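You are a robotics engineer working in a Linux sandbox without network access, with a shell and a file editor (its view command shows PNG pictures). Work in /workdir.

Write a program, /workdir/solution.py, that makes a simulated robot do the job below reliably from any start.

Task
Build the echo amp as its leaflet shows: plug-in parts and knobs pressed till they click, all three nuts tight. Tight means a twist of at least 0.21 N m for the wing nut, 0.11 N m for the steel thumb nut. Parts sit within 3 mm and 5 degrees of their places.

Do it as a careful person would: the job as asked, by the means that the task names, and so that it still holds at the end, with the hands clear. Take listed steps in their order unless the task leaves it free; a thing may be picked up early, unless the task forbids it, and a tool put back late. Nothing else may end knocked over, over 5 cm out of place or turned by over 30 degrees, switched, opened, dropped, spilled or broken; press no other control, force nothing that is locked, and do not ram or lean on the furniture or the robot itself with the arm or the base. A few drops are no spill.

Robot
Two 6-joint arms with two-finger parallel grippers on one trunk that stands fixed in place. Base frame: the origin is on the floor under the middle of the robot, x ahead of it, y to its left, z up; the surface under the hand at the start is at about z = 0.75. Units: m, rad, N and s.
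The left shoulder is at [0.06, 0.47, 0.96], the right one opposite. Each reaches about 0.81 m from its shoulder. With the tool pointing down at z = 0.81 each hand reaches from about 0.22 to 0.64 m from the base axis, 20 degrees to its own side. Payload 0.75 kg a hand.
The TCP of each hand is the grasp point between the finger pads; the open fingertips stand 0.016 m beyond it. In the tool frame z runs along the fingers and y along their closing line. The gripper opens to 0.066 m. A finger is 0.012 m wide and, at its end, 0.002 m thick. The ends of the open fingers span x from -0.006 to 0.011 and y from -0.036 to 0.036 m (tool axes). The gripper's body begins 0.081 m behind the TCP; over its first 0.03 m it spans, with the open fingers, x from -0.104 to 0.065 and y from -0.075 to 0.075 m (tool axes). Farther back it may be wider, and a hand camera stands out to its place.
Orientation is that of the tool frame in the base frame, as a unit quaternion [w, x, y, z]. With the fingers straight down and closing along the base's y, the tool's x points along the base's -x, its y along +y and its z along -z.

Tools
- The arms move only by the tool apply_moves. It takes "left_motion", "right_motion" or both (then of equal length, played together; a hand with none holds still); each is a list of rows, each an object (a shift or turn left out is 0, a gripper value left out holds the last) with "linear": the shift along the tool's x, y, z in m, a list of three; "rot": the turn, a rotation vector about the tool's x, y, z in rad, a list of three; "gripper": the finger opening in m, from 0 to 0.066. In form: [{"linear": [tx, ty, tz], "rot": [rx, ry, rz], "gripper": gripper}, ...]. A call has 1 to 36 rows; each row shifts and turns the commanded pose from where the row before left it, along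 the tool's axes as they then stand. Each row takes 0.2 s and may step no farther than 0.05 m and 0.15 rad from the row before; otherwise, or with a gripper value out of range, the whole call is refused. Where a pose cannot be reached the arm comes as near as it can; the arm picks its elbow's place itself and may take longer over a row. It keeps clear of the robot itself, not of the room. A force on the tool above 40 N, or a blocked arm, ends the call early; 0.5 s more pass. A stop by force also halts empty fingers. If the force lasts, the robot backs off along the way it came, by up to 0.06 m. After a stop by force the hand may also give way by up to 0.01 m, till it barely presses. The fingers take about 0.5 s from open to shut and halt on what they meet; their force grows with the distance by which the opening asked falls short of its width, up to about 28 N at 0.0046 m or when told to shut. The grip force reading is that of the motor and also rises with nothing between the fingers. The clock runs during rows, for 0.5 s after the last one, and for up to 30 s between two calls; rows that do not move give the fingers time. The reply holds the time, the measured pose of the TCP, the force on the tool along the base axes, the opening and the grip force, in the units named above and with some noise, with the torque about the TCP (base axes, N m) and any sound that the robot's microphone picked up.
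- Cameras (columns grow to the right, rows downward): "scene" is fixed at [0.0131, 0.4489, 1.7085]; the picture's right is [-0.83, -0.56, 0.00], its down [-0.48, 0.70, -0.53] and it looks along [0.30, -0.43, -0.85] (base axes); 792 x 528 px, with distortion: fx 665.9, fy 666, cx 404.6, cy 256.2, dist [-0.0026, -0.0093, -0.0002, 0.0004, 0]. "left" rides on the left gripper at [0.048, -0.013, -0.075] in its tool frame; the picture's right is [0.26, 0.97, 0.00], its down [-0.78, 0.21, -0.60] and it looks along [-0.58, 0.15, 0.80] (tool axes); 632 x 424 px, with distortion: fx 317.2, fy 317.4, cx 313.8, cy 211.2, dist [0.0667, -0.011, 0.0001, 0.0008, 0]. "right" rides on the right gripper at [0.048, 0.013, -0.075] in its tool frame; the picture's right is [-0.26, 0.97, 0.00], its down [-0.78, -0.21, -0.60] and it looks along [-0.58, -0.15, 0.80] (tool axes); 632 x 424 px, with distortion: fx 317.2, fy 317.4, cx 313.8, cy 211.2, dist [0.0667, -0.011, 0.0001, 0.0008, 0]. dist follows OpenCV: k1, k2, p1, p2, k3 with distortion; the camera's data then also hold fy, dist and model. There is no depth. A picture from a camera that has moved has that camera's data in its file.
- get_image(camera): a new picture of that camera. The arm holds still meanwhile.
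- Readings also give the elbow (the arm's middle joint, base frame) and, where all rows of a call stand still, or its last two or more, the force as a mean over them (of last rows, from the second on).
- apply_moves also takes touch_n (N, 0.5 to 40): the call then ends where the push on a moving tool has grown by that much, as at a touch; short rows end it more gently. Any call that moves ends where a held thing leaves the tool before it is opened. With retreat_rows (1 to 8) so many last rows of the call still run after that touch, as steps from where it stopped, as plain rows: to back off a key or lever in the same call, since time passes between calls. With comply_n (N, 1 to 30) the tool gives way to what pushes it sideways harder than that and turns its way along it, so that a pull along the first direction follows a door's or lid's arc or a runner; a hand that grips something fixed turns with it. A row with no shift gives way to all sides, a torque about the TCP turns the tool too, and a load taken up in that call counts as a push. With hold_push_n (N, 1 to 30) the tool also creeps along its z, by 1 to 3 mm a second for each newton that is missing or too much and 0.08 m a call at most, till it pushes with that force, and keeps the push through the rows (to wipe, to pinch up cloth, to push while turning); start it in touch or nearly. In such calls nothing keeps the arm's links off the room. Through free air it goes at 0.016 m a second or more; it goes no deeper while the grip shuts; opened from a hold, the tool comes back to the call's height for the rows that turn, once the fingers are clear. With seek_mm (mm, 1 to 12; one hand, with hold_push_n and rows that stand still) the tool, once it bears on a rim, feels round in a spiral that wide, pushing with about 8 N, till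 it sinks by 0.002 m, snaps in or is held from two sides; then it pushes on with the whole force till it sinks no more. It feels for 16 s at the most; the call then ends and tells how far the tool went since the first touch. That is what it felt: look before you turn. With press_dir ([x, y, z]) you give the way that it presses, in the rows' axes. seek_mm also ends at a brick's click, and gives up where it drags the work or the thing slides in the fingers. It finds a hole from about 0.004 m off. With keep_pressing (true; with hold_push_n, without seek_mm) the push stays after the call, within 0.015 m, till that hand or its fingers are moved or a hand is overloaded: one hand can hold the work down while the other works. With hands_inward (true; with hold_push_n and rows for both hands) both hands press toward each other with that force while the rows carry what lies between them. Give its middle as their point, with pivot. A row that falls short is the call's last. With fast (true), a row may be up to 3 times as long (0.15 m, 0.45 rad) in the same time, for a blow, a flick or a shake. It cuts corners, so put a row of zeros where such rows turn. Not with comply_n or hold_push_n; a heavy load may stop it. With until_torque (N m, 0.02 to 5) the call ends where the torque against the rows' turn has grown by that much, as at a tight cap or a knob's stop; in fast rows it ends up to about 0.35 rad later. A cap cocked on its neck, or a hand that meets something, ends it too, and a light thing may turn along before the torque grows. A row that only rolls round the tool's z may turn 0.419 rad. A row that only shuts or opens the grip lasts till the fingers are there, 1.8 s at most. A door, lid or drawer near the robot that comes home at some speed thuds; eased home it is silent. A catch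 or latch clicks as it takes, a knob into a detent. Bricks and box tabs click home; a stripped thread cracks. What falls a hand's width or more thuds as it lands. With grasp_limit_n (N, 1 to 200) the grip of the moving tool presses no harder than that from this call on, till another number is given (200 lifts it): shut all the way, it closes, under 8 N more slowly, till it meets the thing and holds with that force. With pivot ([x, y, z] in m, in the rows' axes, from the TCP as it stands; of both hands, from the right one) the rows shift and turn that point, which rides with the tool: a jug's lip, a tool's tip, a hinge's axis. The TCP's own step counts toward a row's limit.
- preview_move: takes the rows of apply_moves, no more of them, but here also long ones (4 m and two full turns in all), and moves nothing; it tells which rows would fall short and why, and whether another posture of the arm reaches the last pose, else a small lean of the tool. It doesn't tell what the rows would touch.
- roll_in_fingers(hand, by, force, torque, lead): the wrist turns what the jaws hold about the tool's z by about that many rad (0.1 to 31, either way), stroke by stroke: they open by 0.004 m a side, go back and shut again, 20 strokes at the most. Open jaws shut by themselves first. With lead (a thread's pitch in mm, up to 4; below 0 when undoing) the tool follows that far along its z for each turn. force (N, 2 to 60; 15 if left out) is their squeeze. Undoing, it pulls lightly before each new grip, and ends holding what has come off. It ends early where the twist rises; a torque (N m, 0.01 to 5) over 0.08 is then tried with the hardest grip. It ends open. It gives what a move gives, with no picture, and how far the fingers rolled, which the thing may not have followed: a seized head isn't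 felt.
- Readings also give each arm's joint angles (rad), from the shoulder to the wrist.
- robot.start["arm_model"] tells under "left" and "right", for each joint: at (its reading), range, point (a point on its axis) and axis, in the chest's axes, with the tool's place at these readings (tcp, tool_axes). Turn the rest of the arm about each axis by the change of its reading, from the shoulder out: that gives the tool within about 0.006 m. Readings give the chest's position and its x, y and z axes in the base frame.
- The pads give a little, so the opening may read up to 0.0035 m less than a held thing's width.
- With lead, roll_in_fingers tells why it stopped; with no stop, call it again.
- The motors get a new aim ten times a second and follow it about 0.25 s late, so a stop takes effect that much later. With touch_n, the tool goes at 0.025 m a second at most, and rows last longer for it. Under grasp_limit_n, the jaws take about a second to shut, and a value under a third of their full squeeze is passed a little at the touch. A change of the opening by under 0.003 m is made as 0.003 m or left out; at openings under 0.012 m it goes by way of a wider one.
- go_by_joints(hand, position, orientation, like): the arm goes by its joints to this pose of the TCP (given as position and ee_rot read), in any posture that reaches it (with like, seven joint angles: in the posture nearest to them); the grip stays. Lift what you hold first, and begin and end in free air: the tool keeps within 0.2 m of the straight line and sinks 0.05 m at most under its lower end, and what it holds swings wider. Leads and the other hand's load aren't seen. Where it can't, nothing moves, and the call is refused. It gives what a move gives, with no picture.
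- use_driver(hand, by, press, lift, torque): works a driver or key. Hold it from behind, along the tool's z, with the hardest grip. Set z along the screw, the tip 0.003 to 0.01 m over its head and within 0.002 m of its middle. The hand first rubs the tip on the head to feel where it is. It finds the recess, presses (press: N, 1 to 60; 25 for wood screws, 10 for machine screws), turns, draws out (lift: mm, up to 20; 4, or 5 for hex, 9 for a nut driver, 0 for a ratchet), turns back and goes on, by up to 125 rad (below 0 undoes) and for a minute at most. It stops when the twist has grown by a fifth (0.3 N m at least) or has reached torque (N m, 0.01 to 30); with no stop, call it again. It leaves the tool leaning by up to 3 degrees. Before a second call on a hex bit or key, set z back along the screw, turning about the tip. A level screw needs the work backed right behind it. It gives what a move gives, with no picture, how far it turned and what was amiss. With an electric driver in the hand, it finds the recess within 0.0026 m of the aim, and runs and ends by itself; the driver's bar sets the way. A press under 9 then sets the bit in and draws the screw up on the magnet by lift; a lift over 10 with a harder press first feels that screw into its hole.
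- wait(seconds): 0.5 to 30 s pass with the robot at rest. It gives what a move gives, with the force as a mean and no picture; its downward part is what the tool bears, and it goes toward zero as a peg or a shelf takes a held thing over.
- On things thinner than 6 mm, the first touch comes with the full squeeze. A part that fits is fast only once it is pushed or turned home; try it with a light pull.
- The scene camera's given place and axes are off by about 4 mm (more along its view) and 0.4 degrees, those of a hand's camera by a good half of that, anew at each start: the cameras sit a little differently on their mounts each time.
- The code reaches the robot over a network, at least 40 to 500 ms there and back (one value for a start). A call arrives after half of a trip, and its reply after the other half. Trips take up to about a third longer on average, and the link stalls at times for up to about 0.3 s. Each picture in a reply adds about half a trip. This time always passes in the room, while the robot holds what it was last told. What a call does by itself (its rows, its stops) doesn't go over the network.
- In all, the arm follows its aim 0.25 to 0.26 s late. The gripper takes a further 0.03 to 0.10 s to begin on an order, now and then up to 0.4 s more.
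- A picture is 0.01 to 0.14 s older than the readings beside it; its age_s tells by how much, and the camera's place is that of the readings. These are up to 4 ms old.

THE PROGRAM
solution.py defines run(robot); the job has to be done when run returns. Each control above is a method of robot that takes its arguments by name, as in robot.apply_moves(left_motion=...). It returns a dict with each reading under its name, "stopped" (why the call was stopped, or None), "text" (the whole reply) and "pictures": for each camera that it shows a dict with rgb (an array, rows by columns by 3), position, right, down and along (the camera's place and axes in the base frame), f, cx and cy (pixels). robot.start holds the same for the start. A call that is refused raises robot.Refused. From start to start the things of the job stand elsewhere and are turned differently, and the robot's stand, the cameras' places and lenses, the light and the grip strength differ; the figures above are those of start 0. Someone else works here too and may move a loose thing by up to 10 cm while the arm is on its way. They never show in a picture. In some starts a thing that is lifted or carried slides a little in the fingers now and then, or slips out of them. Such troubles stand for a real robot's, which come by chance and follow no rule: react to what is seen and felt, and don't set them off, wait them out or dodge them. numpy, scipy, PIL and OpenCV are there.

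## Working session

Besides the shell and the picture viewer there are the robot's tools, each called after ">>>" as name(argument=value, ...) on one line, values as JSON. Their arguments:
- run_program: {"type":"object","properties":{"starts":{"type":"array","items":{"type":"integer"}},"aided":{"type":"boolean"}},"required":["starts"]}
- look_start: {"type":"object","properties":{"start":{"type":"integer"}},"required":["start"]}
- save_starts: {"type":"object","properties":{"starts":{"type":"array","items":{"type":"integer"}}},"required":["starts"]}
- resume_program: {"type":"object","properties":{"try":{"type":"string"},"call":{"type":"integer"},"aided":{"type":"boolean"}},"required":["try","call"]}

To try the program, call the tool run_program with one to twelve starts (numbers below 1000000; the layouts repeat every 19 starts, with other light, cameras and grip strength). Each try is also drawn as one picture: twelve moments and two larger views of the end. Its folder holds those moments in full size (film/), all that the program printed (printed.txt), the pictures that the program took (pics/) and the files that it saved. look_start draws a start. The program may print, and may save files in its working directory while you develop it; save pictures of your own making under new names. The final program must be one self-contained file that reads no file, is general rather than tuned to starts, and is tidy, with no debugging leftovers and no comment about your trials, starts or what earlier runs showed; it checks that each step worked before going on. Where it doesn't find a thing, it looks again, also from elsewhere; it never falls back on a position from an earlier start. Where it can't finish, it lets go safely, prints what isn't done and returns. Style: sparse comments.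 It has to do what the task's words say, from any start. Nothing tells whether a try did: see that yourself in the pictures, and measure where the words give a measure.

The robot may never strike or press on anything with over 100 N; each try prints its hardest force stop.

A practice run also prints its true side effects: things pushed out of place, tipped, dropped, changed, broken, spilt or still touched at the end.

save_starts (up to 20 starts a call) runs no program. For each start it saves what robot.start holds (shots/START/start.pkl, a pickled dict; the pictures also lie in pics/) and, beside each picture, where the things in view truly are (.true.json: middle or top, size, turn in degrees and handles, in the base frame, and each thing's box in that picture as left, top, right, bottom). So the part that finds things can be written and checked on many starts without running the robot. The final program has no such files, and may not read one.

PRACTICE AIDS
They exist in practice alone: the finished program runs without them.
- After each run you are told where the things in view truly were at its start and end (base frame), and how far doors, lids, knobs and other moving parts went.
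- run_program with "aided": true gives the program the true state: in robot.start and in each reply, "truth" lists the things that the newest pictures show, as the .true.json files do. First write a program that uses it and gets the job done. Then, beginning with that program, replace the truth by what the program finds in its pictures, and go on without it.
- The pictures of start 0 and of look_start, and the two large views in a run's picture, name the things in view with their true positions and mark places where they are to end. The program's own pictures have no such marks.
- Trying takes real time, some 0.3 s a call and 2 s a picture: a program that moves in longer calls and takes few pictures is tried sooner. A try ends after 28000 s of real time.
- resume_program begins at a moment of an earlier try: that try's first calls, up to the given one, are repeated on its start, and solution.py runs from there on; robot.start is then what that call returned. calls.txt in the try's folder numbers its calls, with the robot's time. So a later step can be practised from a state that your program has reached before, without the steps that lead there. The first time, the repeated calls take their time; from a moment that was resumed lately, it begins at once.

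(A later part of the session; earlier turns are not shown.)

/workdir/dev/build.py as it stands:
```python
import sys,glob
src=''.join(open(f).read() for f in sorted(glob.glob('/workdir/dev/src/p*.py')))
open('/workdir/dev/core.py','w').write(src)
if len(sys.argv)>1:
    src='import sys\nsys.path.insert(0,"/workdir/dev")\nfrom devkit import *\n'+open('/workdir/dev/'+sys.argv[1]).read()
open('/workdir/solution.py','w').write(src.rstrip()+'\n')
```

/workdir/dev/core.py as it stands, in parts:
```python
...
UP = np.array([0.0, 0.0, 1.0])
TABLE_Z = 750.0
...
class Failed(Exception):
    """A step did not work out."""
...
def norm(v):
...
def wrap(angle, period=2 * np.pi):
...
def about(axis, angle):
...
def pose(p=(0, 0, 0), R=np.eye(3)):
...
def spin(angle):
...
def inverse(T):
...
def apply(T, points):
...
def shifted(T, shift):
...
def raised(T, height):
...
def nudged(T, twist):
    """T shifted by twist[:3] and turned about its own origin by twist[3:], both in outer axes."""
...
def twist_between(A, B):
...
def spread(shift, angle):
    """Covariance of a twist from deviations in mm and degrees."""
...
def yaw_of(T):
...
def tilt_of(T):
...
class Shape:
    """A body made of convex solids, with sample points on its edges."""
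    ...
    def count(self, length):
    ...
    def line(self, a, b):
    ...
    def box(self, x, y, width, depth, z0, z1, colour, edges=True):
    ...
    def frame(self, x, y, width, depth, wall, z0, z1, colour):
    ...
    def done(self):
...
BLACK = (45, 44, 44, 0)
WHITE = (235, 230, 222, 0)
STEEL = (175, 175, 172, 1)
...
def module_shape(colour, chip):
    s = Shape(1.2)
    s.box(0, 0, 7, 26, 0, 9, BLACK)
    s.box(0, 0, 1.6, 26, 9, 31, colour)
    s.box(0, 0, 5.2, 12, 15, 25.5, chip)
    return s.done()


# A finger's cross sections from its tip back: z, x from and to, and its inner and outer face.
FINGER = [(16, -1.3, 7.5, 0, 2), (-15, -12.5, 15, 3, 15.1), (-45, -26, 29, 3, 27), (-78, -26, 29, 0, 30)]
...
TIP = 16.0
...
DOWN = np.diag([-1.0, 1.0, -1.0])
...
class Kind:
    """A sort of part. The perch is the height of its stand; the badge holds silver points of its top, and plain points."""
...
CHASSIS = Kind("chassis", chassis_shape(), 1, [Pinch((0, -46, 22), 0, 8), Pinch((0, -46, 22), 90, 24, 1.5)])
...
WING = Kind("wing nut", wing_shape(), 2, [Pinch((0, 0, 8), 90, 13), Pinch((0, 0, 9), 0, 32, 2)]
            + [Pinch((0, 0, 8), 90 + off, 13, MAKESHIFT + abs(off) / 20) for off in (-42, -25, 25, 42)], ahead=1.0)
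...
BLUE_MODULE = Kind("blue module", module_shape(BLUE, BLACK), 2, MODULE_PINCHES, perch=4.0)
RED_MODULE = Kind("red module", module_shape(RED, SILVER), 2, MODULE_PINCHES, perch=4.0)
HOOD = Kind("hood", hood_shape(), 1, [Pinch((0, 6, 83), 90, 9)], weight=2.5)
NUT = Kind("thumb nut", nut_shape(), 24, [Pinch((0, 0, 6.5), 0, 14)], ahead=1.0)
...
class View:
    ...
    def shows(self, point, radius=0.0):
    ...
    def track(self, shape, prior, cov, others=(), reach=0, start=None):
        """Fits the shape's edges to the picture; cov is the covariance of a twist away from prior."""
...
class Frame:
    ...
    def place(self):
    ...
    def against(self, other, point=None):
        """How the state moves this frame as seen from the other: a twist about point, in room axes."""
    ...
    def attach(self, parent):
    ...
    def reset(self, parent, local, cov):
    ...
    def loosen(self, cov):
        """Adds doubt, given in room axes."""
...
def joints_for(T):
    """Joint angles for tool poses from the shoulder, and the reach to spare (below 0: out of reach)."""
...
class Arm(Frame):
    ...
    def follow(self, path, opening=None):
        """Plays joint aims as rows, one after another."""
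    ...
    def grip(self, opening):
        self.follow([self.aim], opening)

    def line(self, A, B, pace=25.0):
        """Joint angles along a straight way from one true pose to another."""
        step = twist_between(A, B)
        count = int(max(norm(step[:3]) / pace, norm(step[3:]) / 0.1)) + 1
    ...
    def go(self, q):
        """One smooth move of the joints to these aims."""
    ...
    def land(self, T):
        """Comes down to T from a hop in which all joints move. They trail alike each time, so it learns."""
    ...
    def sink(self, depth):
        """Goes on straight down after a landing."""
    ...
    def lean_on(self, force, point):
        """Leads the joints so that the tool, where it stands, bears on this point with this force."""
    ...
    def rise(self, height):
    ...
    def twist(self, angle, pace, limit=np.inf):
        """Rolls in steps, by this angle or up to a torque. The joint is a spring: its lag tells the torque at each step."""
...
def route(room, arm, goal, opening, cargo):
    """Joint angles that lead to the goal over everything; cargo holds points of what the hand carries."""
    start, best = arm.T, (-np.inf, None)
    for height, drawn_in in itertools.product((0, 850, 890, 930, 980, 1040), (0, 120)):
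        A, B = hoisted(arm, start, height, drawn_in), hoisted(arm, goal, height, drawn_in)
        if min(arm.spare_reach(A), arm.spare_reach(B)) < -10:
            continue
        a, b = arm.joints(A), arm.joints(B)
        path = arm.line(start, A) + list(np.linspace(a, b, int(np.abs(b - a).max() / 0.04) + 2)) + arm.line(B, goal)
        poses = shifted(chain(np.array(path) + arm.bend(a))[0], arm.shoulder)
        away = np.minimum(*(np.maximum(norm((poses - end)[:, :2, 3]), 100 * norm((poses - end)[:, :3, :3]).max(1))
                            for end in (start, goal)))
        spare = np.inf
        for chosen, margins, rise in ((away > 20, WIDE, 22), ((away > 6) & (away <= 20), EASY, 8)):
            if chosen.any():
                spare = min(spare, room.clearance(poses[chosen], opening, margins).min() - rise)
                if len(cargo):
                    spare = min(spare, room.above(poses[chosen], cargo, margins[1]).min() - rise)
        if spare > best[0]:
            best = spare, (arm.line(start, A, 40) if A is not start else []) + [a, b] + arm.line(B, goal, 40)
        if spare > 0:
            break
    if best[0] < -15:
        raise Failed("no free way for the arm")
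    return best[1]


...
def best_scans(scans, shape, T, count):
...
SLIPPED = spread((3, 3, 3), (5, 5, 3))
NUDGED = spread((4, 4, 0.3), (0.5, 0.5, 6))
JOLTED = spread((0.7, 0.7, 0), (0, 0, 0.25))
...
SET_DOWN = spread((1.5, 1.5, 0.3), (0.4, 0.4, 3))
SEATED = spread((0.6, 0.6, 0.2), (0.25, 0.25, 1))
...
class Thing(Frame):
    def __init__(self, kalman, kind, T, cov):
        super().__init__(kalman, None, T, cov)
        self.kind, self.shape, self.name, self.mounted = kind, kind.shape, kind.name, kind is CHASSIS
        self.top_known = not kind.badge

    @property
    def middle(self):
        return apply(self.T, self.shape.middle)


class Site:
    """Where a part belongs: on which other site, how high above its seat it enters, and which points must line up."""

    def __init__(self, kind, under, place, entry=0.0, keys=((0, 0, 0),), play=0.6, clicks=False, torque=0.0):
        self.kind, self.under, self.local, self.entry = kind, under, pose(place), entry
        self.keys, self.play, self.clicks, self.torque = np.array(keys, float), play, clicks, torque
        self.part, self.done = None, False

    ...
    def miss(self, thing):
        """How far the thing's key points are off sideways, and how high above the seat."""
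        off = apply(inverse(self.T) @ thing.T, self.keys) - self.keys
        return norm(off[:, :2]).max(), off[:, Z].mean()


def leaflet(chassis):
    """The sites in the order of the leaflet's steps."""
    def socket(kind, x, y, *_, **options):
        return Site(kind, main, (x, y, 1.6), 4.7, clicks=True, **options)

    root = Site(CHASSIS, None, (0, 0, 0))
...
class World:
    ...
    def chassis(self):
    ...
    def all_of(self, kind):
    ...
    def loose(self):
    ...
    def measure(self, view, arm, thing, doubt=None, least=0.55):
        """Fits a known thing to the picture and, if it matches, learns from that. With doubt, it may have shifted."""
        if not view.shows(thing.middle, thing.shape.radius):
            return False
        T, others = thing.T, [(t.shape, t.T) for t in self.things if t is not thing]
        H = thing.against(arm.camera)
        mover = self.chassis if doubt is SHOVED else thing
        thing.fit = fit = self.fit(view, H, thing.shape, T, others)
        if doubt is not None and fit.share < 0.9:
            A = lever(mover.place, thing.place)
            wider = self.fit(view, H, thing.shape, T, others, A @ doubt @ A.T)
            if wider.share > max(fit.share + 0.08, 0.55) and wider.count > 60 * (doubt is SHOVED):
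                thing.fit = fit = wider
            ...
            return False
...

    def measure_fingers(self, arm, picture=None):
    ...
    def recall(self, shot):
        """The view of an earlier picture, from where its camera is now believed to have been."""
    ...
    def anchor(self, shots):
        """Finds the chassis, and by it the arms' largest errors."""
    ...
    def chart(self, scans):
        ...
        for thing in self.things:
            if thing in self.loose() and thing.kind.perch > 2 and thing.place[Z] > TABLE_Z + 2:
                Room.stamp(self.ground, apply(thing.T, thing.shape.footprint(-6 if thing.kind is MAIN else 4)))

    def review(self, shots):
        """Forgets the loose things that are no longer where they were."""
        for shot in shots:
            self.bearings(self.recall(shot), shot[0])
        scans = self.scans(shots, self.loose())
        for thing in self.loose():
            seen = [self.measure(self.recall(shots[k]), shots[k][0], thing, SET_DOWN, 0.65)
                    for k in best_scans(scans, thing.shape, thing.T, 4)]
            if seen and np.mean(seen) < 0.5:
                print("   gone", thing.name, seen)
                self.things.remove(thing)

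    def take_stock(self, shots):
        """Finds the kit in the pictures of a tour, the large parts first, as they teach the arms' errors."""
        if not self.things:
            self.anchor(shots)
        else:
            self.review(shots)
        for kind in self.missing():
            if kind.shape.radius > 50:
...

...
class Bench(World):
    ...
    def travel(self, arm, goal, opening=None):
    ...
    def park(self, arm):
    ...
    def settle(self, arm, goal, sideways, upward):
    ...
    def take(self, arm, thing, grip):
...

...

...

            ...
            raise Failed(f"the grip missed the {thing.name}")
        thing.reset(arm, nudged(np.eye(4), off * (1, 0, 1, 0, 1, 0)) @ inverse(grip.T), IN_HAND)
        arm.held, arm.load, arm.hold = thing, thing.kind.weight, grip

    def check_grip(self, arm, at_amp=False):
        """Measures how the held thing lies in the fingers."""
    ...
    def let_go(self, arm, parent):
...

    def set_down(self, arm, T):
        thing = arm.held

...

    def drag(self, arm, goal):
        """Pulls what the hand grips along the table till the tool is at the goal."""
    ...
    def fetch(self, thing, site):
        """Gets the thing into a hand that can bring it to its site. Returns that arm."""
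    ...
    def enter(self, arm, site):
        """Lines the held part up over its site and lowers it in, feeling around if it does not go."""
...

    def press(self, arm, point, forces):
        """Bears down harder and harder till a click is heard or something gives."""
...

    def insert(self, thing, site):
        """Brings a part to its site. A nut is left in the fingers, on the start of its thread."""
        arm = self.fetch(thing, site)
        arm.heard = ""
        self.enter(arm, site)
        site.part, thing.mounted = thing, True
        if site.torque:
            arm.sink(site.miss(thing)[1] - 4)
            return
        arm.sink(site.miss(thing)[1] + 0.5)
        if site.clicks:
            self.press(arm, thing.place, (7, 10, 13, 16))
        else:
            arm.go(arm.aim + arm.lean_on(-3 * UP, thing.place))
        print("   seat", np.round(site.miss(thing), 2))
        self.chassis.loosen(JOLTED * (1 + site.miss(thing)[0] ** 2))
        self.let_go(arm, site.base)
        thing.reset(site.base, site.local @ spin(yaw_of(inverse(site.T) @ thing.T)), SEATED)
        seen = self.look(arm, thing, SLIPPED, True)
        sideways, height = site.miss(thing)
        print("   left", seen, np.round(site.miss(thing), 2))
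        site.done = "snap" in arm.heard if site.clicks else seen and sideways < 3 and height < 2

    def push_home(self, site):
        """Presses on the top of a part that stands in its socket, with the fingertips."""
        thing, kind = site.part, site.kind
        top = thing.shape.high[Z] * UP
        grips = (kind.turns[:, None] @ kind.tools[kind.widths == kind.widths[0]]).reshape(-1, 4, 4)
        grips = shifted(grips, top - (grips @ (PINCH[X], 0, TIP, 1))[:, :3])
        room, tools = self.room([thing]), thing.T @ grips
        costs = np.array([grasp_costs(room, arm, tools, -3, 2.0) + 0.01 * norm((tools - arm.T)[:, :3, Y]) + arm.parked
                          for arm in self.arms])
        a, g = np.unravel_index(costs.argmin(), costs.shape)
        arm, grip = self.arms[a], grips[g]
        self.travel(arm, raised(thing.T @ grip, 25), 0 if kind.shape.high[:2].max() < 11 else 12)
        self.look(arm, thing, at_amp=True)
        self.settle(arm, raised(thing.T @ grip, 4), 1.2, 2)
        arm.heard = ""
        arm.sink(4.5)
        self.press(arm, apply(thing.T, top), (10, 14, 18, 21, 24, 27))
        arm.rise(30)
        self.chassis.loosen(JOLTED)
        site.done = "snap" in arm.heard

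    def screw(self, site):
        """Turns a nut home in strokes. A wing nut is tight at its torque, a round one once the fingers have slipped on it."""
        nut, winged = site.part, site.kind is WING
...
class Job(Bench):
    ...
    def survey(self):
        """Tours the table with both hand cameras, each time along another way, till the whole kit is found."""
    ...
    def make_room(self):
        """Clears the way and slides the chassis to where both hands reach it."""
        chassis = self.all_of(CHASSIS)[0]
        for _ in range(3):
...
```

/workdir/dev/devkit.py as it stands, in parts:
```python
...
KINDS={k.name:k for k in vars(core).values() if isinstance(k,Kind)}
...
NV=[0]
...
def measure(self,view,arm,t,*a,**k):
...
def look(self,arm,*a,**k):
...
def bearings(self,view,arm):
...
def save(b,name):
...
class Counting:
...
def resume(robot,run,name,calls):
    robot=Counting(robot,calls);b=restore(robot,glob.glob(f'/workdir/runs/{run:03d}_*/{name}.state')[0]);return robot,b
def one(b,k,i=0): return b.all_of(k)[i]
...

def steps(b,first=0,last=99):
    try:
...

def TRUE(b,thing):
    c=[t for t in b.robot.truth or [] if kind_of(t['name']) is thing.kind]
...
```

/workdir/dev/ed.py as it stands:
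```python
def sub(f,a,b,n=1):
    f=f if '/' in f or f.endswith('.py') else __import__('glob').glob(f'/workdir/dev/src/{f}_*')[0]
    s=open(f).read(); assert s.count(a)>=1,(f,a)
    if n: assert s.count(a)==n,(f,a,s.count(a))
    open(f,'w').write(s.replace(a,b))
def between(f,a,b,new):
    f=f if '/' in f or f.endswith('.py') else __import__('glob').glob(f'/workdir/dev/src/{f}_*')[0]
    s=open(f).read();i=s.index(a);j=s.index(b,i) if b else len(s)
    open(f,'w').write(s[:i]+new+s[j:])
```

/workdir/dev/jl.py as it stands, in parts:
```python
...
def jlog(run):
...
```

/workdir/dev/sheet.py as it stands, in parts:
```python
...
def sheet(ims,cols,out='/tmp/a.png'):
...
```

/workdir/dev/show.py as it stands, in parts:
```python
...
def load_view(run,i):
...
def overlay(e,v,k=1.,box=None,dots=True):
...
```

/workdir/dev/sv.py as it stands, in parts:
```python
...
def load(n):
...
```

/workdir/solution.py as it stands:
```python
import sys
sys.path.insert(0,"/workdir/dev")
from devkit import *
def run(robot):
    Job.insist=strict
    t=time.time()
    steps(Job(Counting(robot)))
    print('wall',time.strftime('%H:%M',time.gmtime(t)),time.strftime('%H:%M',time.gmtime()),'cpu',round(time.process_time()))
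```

View /tmp/a.png

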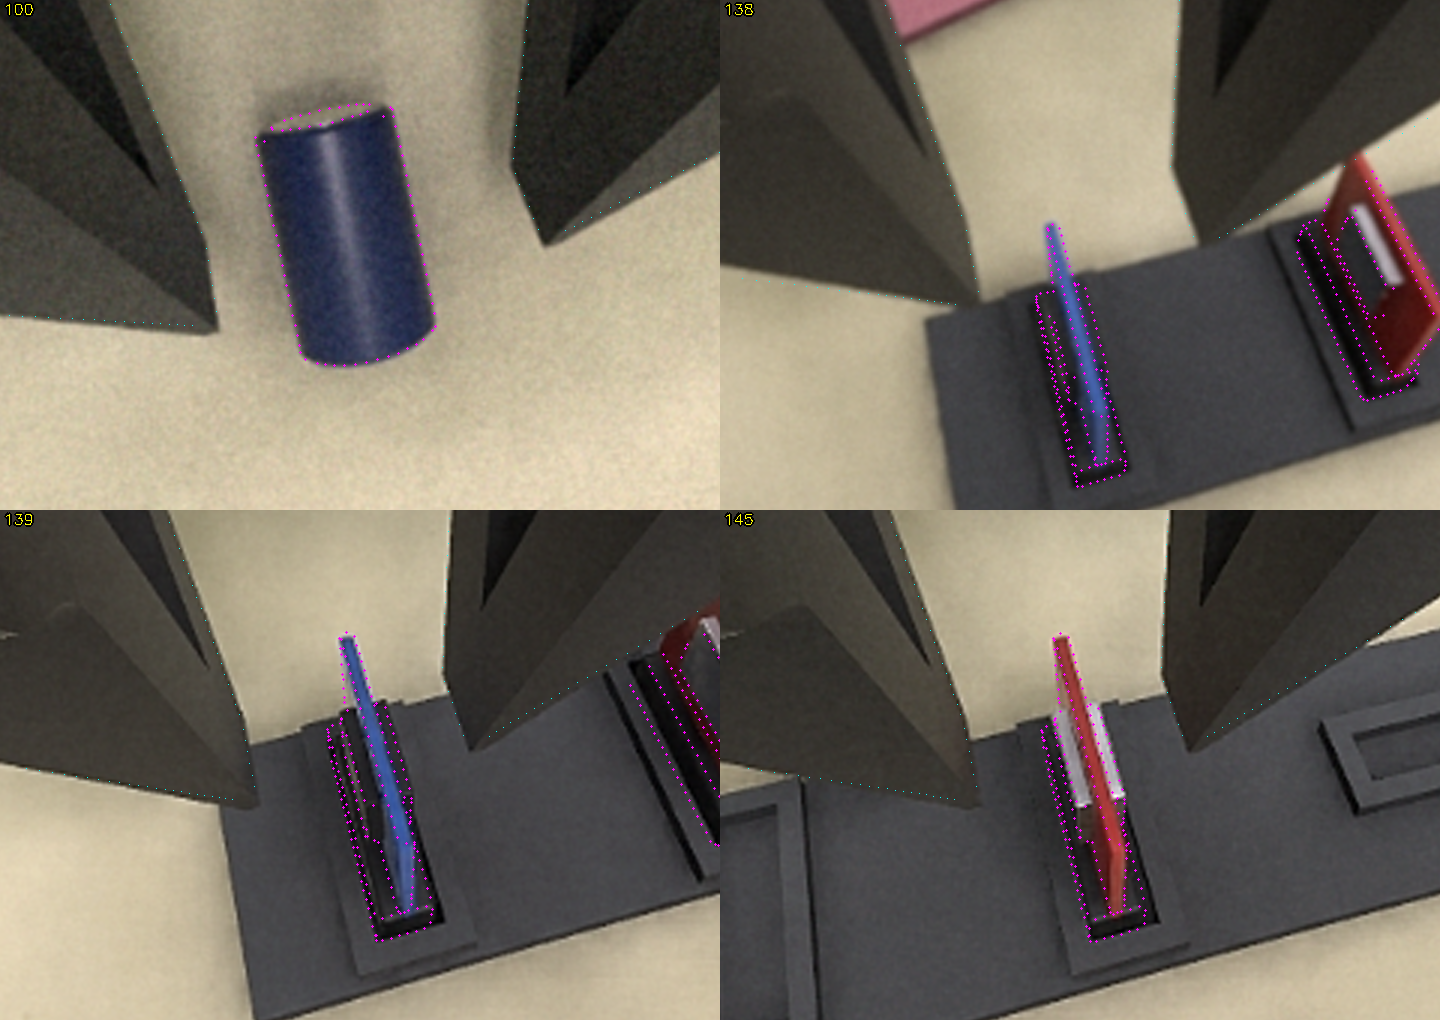

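```bash
cd /workdir/dev; python3 - <<'E'
import sys;sys.path.insert(0,'/workdir/dev')
from jl import *
L=jlog('050_start1')
for e in L[-4:]: print(e['t'],e['q'].round(3),e['aim'].round(3),e['tq'],e['F'], [apply(e['T'],(x,s*e['gap']/2,16))[2].round(1) for x in(-1.3,7.5) for s in(-1,1)])
print(L[-1]['T'].round(2))
E
tail -5 ../runs/050_start1/calls.txt | cut -c1-300; ls ../runs/050_start1/film; python3 - <<'E'
import sys;sys.path.insert(0,'/workdir/dev')
from show import *
import glob
f=sorted(glob.glob('/workdir/runs/050_start1/film/*'))
print(f[-3:])
E
```

```text
959.5 [ 0.6   0.6   1.99 -1.5   0.47 -1.  ] [ 0.6   0.6   1.97 -1.5   0.47 -1.  ] [-0.25 -0.12 -0.07] [-8.  -4.9  5.1] [752.3, 752.3, 758.0, 757.9]
960.7 [ 0.6   0.57  2.   -1.51  0.48 -1.05] [ 0.6   0.54  2.01 -1.51  0.48 -1.06] [0.27 0.17 0.09] [ 7.4  5.2 -8.5] [763.5, 764.6, 769.3, 770.3]
962.0 [ 0.6   0.6   1.99 -1.48  0.47 -1.02] [ 0.6   0.6   1.97 -1.49  0.47 -1.  ] [-0.31 -0.11 -0.11] [-8.9 -3.9  7.3] [752.1, 752.1, 757.7, 757.7]
963.1 [ 0.6   0.61  1.98 -1.48  0.48 -1.01] [ 0.6   0.61  1.98 -1.48  0.48 -1.01] [ 0.28 -0.39  0.36] [-0.5  4.   2.2] [752.2, 752.3, 757.8, 757.9]
[[   0.74   -0.27    0.62  497.72]
 [  -0.2    -0.96   -0.17 -296.03]
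 [   0.64    0.     -0.77  765.36]
 [   0.      0.      0.      1.  ]]
598 958.3 s go_by_joints
599 959.5 s go_by_joints
600 960.7 s go_by_joints
601 962.0 s go_by_joints
602 963.1 s apply_moves
00_0s.png
01_35s.png
02_71s.png
03_96s.png
04_170s.png
05_235s.png
06_325s.png
07_451s.png
08_623s.png
09_732s.png
10_856s.png
11_963s.png
['/workdir/runs/050_start1/film/09_732s.png', '/workdir/runs/050_start1/film/10_856s.png', '/workdir/runs/050_start1/film/11_963s.png']
```

View /workdir/runs/050_start1/film.png

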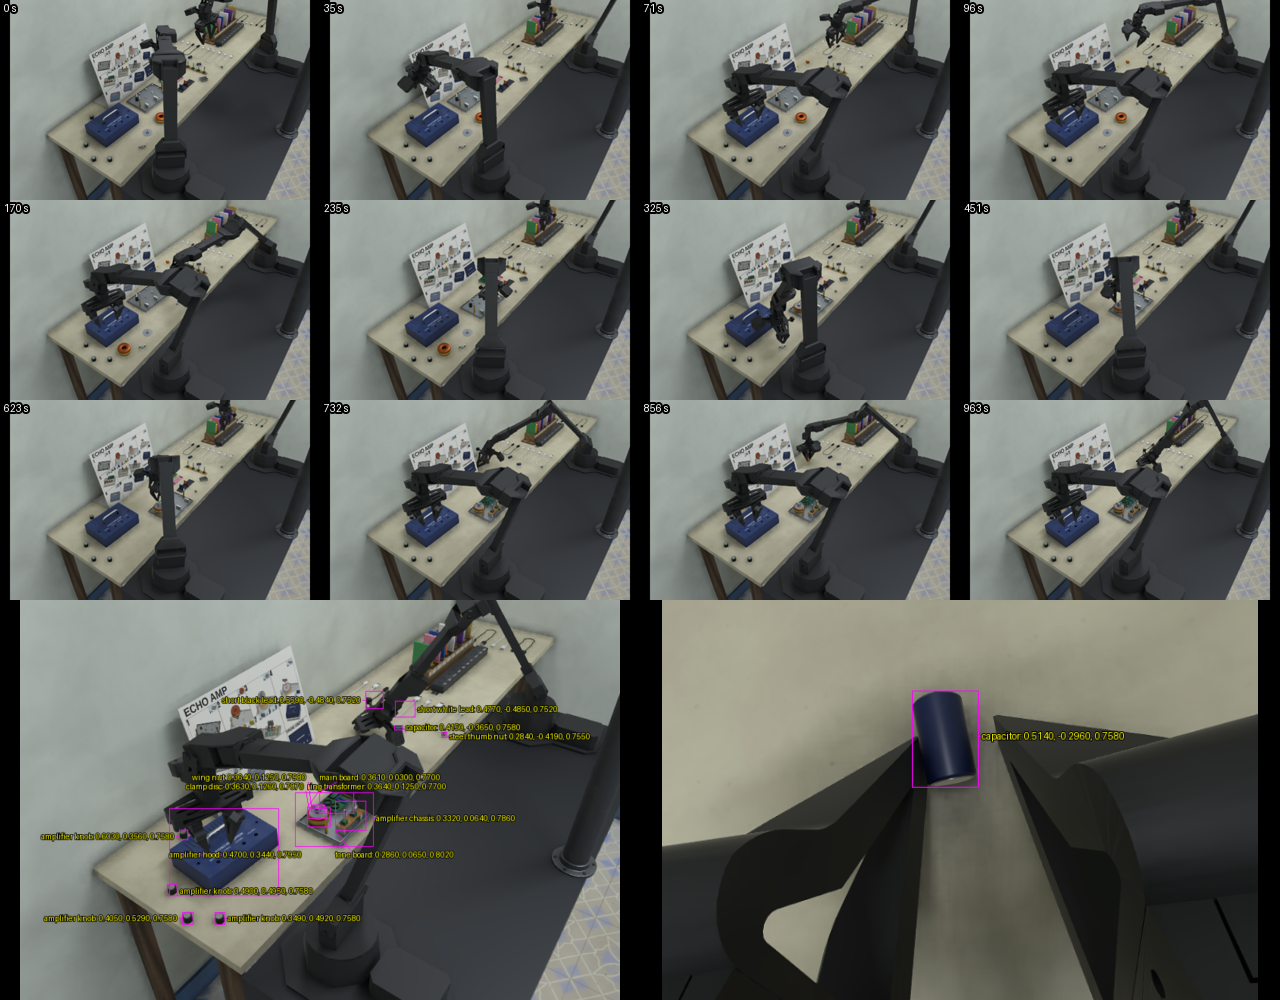

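```bash
cd /workdir/dev; cat > /tmp/q.py <<'E'
import sys;sys.path.insert(0,'/workdir/dev')
from show import *
def rack(w,d,t,h):
    s=Shape(2.);c=(66,66,70,0)
    s.box(0,0,46,46,-4,0,c,False); s.frame(0,0,w,d,t,0,h,c); return s.done()
ims=[]
for r,i,n in(('050_start3',138,'blue module'),('047_start0',138,'blue module'),('047_start0',139,'blue module'),('047_start0',144,'red module'),('047_start0',145,'red module')):
    e,v=load_view(r,i);T=[T for k,T,_ in e['things'] if k==n][0];S=KINDS[n].shape
    out=[]
    for R in (None,rack(15,34,3,3),rack(15,34,3,4),rack(15,34,3,5)):
        f=v.track(S,T,spread(1.5,.7),[] if R is None else [(R,T)],6);out.append(f'{f.share:.2f}/{f.count} {twist_between(T,f.T)[:3].round(1)}')
    print(r,i,out)
    if i in(139,145):
        KINDS['rack']=Kind('rack',rack(15,34,3,4),1,[Pinch((0,0,0),0,1)]);e['things'].append(('rack',T,None));v.image=v.image*2;ims.append(overlay(e,v,5,(270,80,420,200)))
sheet(ims,2)
E
python3 /tmp/q.py
```

```text
050_start3 138 ['0.67/122 [-0.   1.1  0.9]', '0.81/137 [-0.5 -0.5  0.2]', '0.81/137 [-0.5 -0.5  0.2]', '0.81/137 [-0.5 -0.5  0.2]']
047_start0 138 ['0.72/133 [-0.1  0.1  0.1]', '0.78/145 [-0.3  0.2  0.7]', '0.78/144 [-0.3  0.2  0.7]', '0.79/145 [-0.4  0.2  0.7]']
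047_start0 139 ['0.65/135 [ 0.  -0.  -0.5]', '0.77/148 [-0.4  0.1 -0.4]', '0.77/147 [-0.4  0.1 -0.4]', '0.76/142 [-0.4  0.1 -0.4]']
047_start0 144 ['0.85/168 [-0.2  0.   0.5]', '0.87/165 [-0.3  0.   0.3]', '0.87/165 [-0.3  0.   0.3]', '0.87/163 [-0.3  0.   0.4]']
047_start0 145 ['0.86/174 [-0.1 -0.   0.5]', '0.89/172 [-0.6  0.2  1.2]', '0.89/171 [-0.6  0.2  1.2]', '0.89/170 [-0.6  0.2  1.2]']
```

View /tmp/a.png

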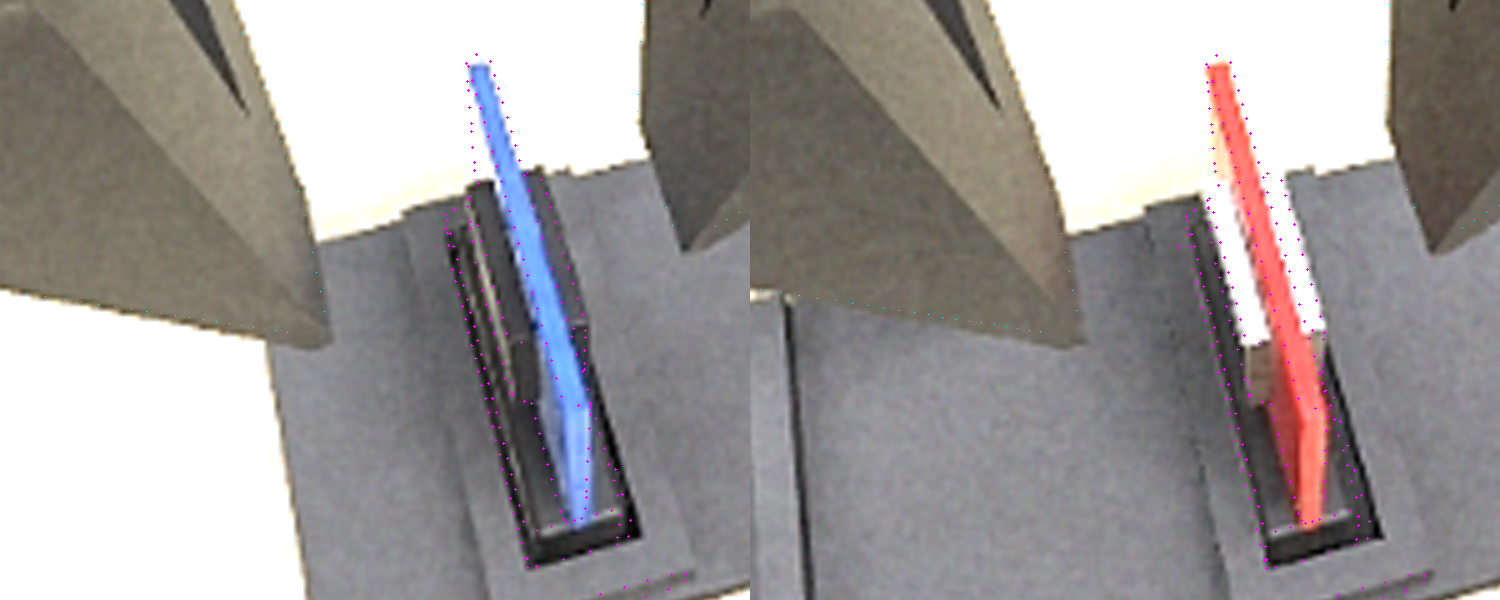

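```bash
cd /workdir/dev; cat > t25.py <<'E'
import sys,re;sys.path.insert(0,'/workdir/dev')
from show import *
def rack():
    s=Shape(2.);c=(66,66,70,0);s.box(0,0,46,46,-4,4,c,False); return s.done()
def rack():
    s=Shape(2.);c=(66,66,70,0)
    s.box(0,0,46,46,-4,0,c,False); s.frame(0,0,15,34,3,0,4,c); return s.done()
RK=rack();cases=[]
for r,ids in(('047_start0',range(138,150)),('049_start0',range(0,7)),('050_start3',[138])):
    for i in ids:
        e,v=load_view(r,i)
        for k,(n,T,p) in enumerate(e['things']):
            if 'module' in n and v.shows(T[:3,3]) and norm(T[:3,3]-v.camera[:3,3])<190:
                oth=[(KINDS[a].shape,b) for j,(a,b,_) in enumerate(e['things']) if j!=k and norm(b[:3,3]-T[:3,3])<120]+([(RK,T)] if p is None else [])
                cases.append((v,n,T,oth))
print(len(cases))
def shape(p,n):
    s=Shape(1.2);col,chip=(BLUE,BLACK) if 'blue' in n else (RED,SILVER)
    s.box(0,0,p['bw'],p['bd'],0,p['bh'],BLACK);s.box(0,0,p['t'],p['d'],p['bh'],p['h'],col);s.box(0,0,p['cw'],p['cd'],p['c0'],p['c1'],chip);return s.done()
def score(p):
    S={n:shape(p,n) for n in('blue module','red module')};out=[]
    for v,n,T,oth in cases:
        f=v.track(S[n],T,spread(.8,.7),oth)
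        if f.count>30:
            _,_,_,w,m=f.debug;out.append(w.mean()+f.share)
    return np.mean(out)
p=dict(bw=7,bd=26,bh=9,t=1.6,d=26,h=31,cw=5.2,cd=12,c0=15,c1=25.5);best=score(p);print(best)
for step in(1,.5):
    for k in p:
        for sg in(-1,1):
            while True:
                q=dict(p);q[k]+=sg*step*(.3 if k in('bw','t','cw') else 1);s=score(q)
                if s>best+.001: p,best=q,s
                else: break
    print(p,best)
E
time python3 t25.py
```

```text
29
1.3895308836058051
{'bw': 7.3, 'bd': 25, 'bh': 8, 't': 1.6, 'd': 26, 'h': 30, 'cw': 5.5, 'cd': 12, 'c0': 15, 'c1': 26.5} 1.4856207874454133
{'bw': 7.3, 'bd': 25, 'bh': 7.5, 't': 1.6, 'd': 26, 'h': 30.5, 'cw': 5.35, 'cd': 12, 'c0': 14.5, 'c1': 26.5} 1.5031664215853648
real	0m17.137s
user	0m17.194s
sys	0m0.096s
```

```bash
cd /workdir/dev; python3 - <<'E'
import json,glob
seen={}
for f in glob.glob('/workdir/shots/[0-3]/pics/*.true.json'):
    t=json.load(open(f)); t=t if isinstance(t,list) else t.get('things',t)
    for x in t: seen[x['name']]=x
for k,x in seen.items(): print(k,x['size'],x['centre'][2])
E
sed -i "s/^p=dict.*/p=dict(bw=7,bd=26,bh=8,t=1.6,d=26,h=30.4,cw=5.2,cd=12,c0=15,c1=26);best=score(p);print(best)/; s/for step in(1,.5)/for step in(1,.5,.3)/" t25.py; python3 t25.py
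```

```text
amplifier chassis [0.207, 0.139, 0.072] 0.786
ring transformer [0.056, 0.056, 0.026] 0.763
clamp disc [0.046, 0.046, 0.009] 0.754
main board [0.116, 0.056, 0.007] 0.764
tone board [0.152, 0.026, 0.045] 0.772
amplifier hood [0.205, 0.137, 0.091] 0.795
wing nut [0.032, 0.013, 0.013] 0.757
capacitor [0.016, 0.016, 0.026] 0.758
heat sink [0.04, 0.014, 0.032] 0.757
relay [0.015, 0.019, 0.017] 0.758
blue player module [0.007, 0.026, 0.031] 0.769
red radio module [0.007, 0.026, 0.031] 0.769
flat fuse [0.019, 0.005, 0.017] 0.753
steel thumb nut [0.014, 0.014, 0.01] 0.755
29
1.446809852917868
{'bw': 7.3, 'bd': 25, 'bh': 8, 't': 1.6, 'd': 26, 'h': 30.4, 'cw': 5.5, 'cd': 12, 'c0': 15, 'c1': 26} 1.4858775428443314
{'bw': 7.3, 'bd': 25, 'bh': 7.5, 't': 1.6, 'd': 26.5, 'h': 30.4, 'cw': 5.5, 'cd': 12, 'c0': 15, 'c1': 26} 1.4984620035609475
{'bw': 7.3, 'bd': 25, 'bh': 7.5, 't': 1.6, 'd': 26.2, 'h': 30.099999999999998, 'cw': 5.5, 'cd': 12, 'c0': 15, 'c1': 26} 1.5073051296039588
```

```bash
cd /workdir/dev; python3 - <<'E'
from ed import *
between('p2','    s.box(0, 0, 7, 26, 0, 9, BLACK)','# A finger','''    s.box(0, 0, 7.2, 25.4, 0, 7.7, BLACK)
    s.box(0, 0, 1.6, 26, 7.7, 30.5, colour)
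    s.box(0, 0, 5.4, 12, 15, 26, chip)
    return s.done()


def rack_shape():
    s = Shape(2.0)
    s.box(0, 0, 46, 46, -4, 0, SLATE)
    s.frame(0, 0, 15, 34, 3, 0, 4, SLATE)
    return s.done()


''')
sub('p2','WHITE = (','SLATE = (66, 66, 70, 0)\nWHITE = (')
sub('p2','HOOD = Kind(','RACK = rack_shape()\nHOOD = Kind(')
sub('p8','''        H = thing.against(arm.camera)
        mover''','''        if thing.kind in (BLUE_MODULE, RED_MODULE) and thing.perched:
            others.append((RACK, T))
        H = thing.against(arm.camera)
        mover''')
sub('p8','''        self.top_known = not kind.badge
''','''        self.top_known, self.origin = not kind.badge, T
''')
sub('p8','''        return apply(self.T, self.shape.middle)

''','''        return apply(self.T, self.shape.middle)

    @property
    def perched(self):
        return not self.parent and self.kind.perch > 2 and self.place[Z] > TABLE_Z + 2 and tilt_of(self.T) < 0.3

''')
sub('p8','if thing in self.loose() and thing.kind.perch > 2 and thing.place[Z] > TABLE_Z + 2:','if thing.perched:')
sub('p8','self.part, self.done = None, False','self.part, self.arm, self.done = None, None, False')
between('p8','    def review(','    def take_stock','''    def review(self, shots):
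        """Forgets the loose things that are no longer where they were, and with a bare chassis everything."""
        for shot in shots:
            self.bearings(self.recall(shot), shot[0])
        doubtful = self.loose() + [self.chassis] * (len(self.loose()) == len(self.things) - 1)
        scans = self.scans(shots, doubtful)
        for thing in doubtful:
            seen = [self.measure(self.recall(shots[k]), shots[k][0], thing, SET_DOWN, 0.6)
                    for k in best_scans(scans, thing.shape, thing.T, 4)]
            if seen and np.mean(seen) < 0.5:
                print("   gone", thing.name, seen)
                self.things = [other for other in self.things if other is not thing and thing.kind is not CHASSIS]

''')
sub('p8','''        if not self.things:
            self.anchor(shots)
        else:
            self.review(shots)
''','''        if self.things:
            self.review(shots)
        if not self.things:
            self.anchor(shots)
''')
sub('p5','''        self.follow([self.aim], opening)
''','''        try:
            self.follow([self.aim], opening)
        except Stopped:
            self.follow([self.aim], opening)
''')
sub('p6','(0, 850, 890, 930, 980, 1040)','(825, 855, 890, 930, 980, 1040)')
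sub('p6','(arm.line(start, A, 40) if A is not start else [])','arm.line(start, A, 40)')
sub('p9','''        thing.reset(arm, nudged(''','''        thing.origin = thing.T
        thing.reset(arm, nudged(''')
between('p9','    def set_down(','    def drag(','''    def set_down(self, arm, T, checked=True):
        thing = arm.held

        def goal(height):
            return raised(T @ inverse(thing.local), height)

        self.travel(arm, goal(25))
        if checked:
            self.check_grip(arm)
        arm.land(goal(4))
        arm.sink(thing.place[Z] - T[Z, 3] + 1)
        self.let_go(arm, None)
        thing.reset(None, T, SET_DOWN)
        if not self.look(arm, thing, doubt=NUDGED):
            raise Failed(f"the {thing.name} did not stay as it was set down")

    def free(self, arm):
        """Puts back what the hand carries, opens it and lifts it clear."""
        thing = arm.held
        for _ in range(2):
            if arm.held and not thing.mounted and arm.gap > 0.5 * arm.hold.width:
                with suppress(Failed):
                    arm.rise(25)
                    self.set_down(arm, thing.origin, checked=False)
        if arm.held and thing.mounted:
            thing.attach(None if thing is self.chassis else self.chassis)
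        elif arm.held:
            self.things.remove(thing)
        arm.held, arm.load = None, 0.0
        with suppress(Stopped):
            arm.grip(min(arm.gap + 10, 66))
            arm.rise(45)

''')
between('p9','    def insert(','    def push_home(','''    def insert(self, thing, site):
        """Brings a part to its site. A nut is left in the fingers, on the start of its thread."""
        arm = self.fetch(thing, site)
        arm.heard = ""
        self.enter(arm, site)
        site.part, site.arm, thing.mounted = thing, arm, True
        if site.torque:
            arm.sink(site.miss(thing)[1] - 4)
            return
        arm.sink(site.miss(thing)[1] + 0.5)
        if site.clicks:
            self.press(arm, site, thing.place, (7, 10, 13, 16))
        else:
            arm.go(arm.aim + arm.lean_on(-3 * UP, thing.place))
        print("   seat", np.round(site.miss(thing), 2))
        self.chassis.loosen(JOLTED * (1 + site.miss(thing)[0] ** 2))
        self.let_go(arm, site.base)
        thing.reset(site.base, site.local @ spin(yaw_of(inverse(site.T) @ thing.T)), SEATED)
        seen = self.look(arm, thing, SLIPPED, True)
        sideways, height = site.miss(thing)
        print("   left", seen, np.round(site.miss(thing), 2))
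        site.done |= not site.clicks and seen and sideways < 3 and height < 2

''')
between('p9','    def press(','    def insert(','''    def press(self, arm, site, point, forces):
        """Bears down harder and harder till the part is heard to click or something gives."""
        q, level = arm.aim, arm.place[Z]
        with suppress(Stopped):
            for force in forces:
                if "snap" in arm.heard or arm.place[Z] < level - 2.5:
                    break
                arm.go(q + arm.lean_on(-force * UP, point))
                print("   press", force, arm.force, round(arm.place[Z] - level, 1), arm.heard)
            arm.go(q)
        site.done = "snap" in arm.heard

''')
sub('p9','''        self.look(arm, thing, at_amp=True)
        self.settle(arm, raised''','''        if not self.look(arm, thing, SLIPPED, True) or site.miss(thing)[0] > 4:
            site.give_up()
        self.settle(arm, raised''')
sub('p9','self.press(arm, apply(thing.T, top)','self.press(arm, site, apply(thing.T, top)')
sub('p9','''        self.chassis.loosen(JOLTED)
        site.done = "snap" in arm.heard
''','''        self.chassis.loosen(JOLTED)
''')
sub('p8','''        return norm(off[:, :2]).max(), off[:, Z].mean()
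''','''        return norm(off[:, :2]).max(), off[:, Z].mean()

    def give_up(self):
        """Counts the part as loose again."""
        self.part.attach(None)
        self.part.mounted, self.part = False, None
        raise Failed(f"the {self.kind.name} is not in its place")
''')
between('p9','    def screw(',None,'''    def regrip(self, site, ahead):
        """Grips a nut on its thread, so far ahead of the roll axis."""
        nut, arm, winged = site.part, site.arm, site.kind is WING

        def goal():
            roll = joints_for(shifted(pose(nut.place, DOWN), -arm.shoulder))[0][5]
            heading = roll + 1.5 + (wrap(yaw_of(nut.T) - roll - 1.5, np.pi) if winged else 0)
            R = about(Z, heading) @ DOWN
            return pose(nut.place + (TIP + (4.5 if winged else 3.8) - site.miss(nut)[1]) * UP - ahead * R[:, X], R)

        if arm.parked or norm(arm.place - nut.place) > 35:
            self.travel(arm, raised(goal(), 25), 42 if winged else 26)
            if not self.look(arm, nut, SLIPPED, True):
                site.give_up()
        self.settle(arm, goal(), 1.0, 0.7)
        arm.grip(0)
        nut.attach(arm)
        arm.held = nut

    def screw(self, site):
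        """Turns a nut home in strokes. A wing nut is tight at its torque, a round one once the fingers have slipped on it."""
        nut, arm, winged = site.part, site.arm, site.kind is WING
        height, free, proof, near_seat, unseen = min(site.miss(nut)[1], 5.0), [], 0.0, False, 0
        for stroke in range(32):
            if not arm.held:
                self.regrip(site, 2.5 if near_seat else 0.8)
            start, idle = arm.aim, np.mean(free) if free else 0.1
            if winged:
                extra = arm.twist(np.pi, 0.45, idle + 1.45 * site.torque) - idle
                proof += 0.5 * (near_seat and extra[-1] >= 1.45 * site.torque)
            else:
                extra = (arm.twist(1.8, 0.3) if near_seat else arm.twist(np.pi, 0.45)) - idle
                proof += near_seat * max(extra.mean(), 0) / (2.7 * site.torque)
            free += list(extra + idle) if stroke and height > 2 else []
            height = max(height - (arm.aim - start)[5] / 7.3, 0)
            seated = site.local @ pose((0, 0, height), about(Z, yaw_of(inverse(site.T) @ nut.T)))
            nut.reset(site.base, seated, spread((0.3, 0.3, 0.5), (0.3, 0.3, 15 if winged else 1)))
            arm.held = None
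            self.chassis.loosen(4 * JOLTED)
            arm.grip(42 if winged else 26)
            if not stroke or height < 1.5:
                self.look(arm, nut, at_amp=True)
            arm.go(start)
            unseen = 0 if self.look(arm, nut, at_amp=True) else unseen + 1
            height = site.miss(nut)[1]
            near_seat = height < 0.7 or height < 2 and extra.mean() > 0.06
            print("   stroke", stroke, np.round(site.miss(nut), 1), round(idle, 3), (extra * 100).round(), round(proof, 2), TRUE(self, nut))
            if unseen > 2 and not proof:
                site.give_up()
            if proof >= 1:
                site.done = True
                return arm.rise(35)
        raise Failed(f"the {nut.name} does not tighten")
''')
between('pA','        if site.torque:',None,'''        if site.torque:
            self.screw(site)
        elif site.clicks and not site.done:
            self.push_home(site)
        elif not site.done:
            site.give_up()
        if not site.done:
            raise Failed(f"the {site.kind.name} has not clicked")

    def work(self):
        """Goes on from where the job stands."""
        self.survey()
        if not any(site.part for site in self.sites):
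            self.sites = leaflet(self.chassis)
            self.make_room()
        for site in self.undone():
            self.fill(site)

    def undone(self):
        return [site for site in self.sites if not site.done]

    def build(self):
        """Works till the amp is built or the same step has gone wrong several times."""
        for arm in self.arms:
            self.measure_fingers(arm, self.robot.start["pictures"][arm.name])
        setbacks = []
        while setbacks.count(len(self.undone())) < 5:
            try:
                return self.work()
            except Failed as trouble:
                print(f"Setback: {trouble}.")
                setbacks.append(len(self.undone()))
                for arm in self.arms:
                    if not arm.parked:
                        self.free(arm)


def run(robot):
    job = Job(robot)
    job.build()
    for arm in job.arms:
        with suppress(Failed):
            job.park(arm)
    undone = [site.kind.name for site in job.undone()] if job.sites else ["everything"]
    print("Not done: " + ", ".join(undone) + "." if undone else "The amp is built.")
''')
sub('pA','chassis = self.all_of(CHASSIS)[0]','chassis = self.chassis')
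s=open('devkit.py').read()
a=s.index('def steps(');b=s.index('def TRUE(')
s=s[:a]+'''import sys,traceback,builtins
OUT=sys.stdout;SUM=[];NS=[0]
def where(e): return ' < '.join(f'{f.name}:{f.lineno}' for f in traceback.extract_tb(e.__traceback__)[::-1] if f.filename.endswith('core.py'))
_fill=Job.fill
def fill(self,site):
    i=self.sites.index(site)+2;save(self,f's{i}_{NS[0]}');print('=====',i,site.kind.name);self.step=i;_fill(self,site)
Job.fill=fill
_work=Job.work
def work(self):
    try:
        if getattr(self,'skip',False):
            self.skip=False
            for site in self.undone(): self.fill(site)
        else: _work(self)
    except Exception as e:
        NS[0]+=1;print('\\nFAIL',repr(e),where(e));SUM.append(f'#{self.robot.calls} v{NV[0]} s{getattr(self,"step",0)} {str(e)[:55]} [{where(e)[:40]}]');save(self,f'f{NS[0]}')
        if NS[0]>=Job.most: raise KeyError('enough')
        raise
Job.work=work;Job.most=7
_mr=Job.make_room
def make_room(self): print();save(self,f's1_{NS[0]}');_mr(self)
Job.make_room=make_room
def drive(robot,state=None,skip=True):
    t=time.time();sys.stdout=open('log.txt','w',buffering=1)
    try:
        if state: robot,b=resume(robot,*state);b.skip=skip;b.measure_fingers=lambda *a:None
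        else: b=Job(Counting(robot))
        if state:
            del b.measure_fingers;Job.measure_fingers=lambda *a:None
            if not skip:
                for arm in b.arms:
                    if not arm.parked: b.free(arm)
        b.build()
        for arm in b.arms: b.park(arm)
    except Exception as e: SUM.append('CRASH '+repr(e)[:80]+where(e)[:60])
    finally: sys.stdout=OUT
    print('\\n'.join(SUM[-7:]));print('undone',len(b.undone()),'wall',round((time.time()-t)/60),'cpu',round(time.process_time()))
'''+s[b:]
s=s.replace("glob.glob(f'/workdir/runs/{run:03d}_*/{name}.state')[0]","glob.glob(f'/workdir/runs/{run}*/{name}.state')[0]")
open('devkit.py','w').write(s)
s=open('build.py').read()
s=s.replace("from devkit import *\\n'","from devkit import *\\n'")
open('build.py','w').write(s)
E
cat > e16.py <<'E'
def run(robot): drive(robot)
E
python3 build.py e16.py; python3 -c "import devkit"; python3 -m pyflakes core.py 2>/dev/null | head
```

```text
(no output)
```

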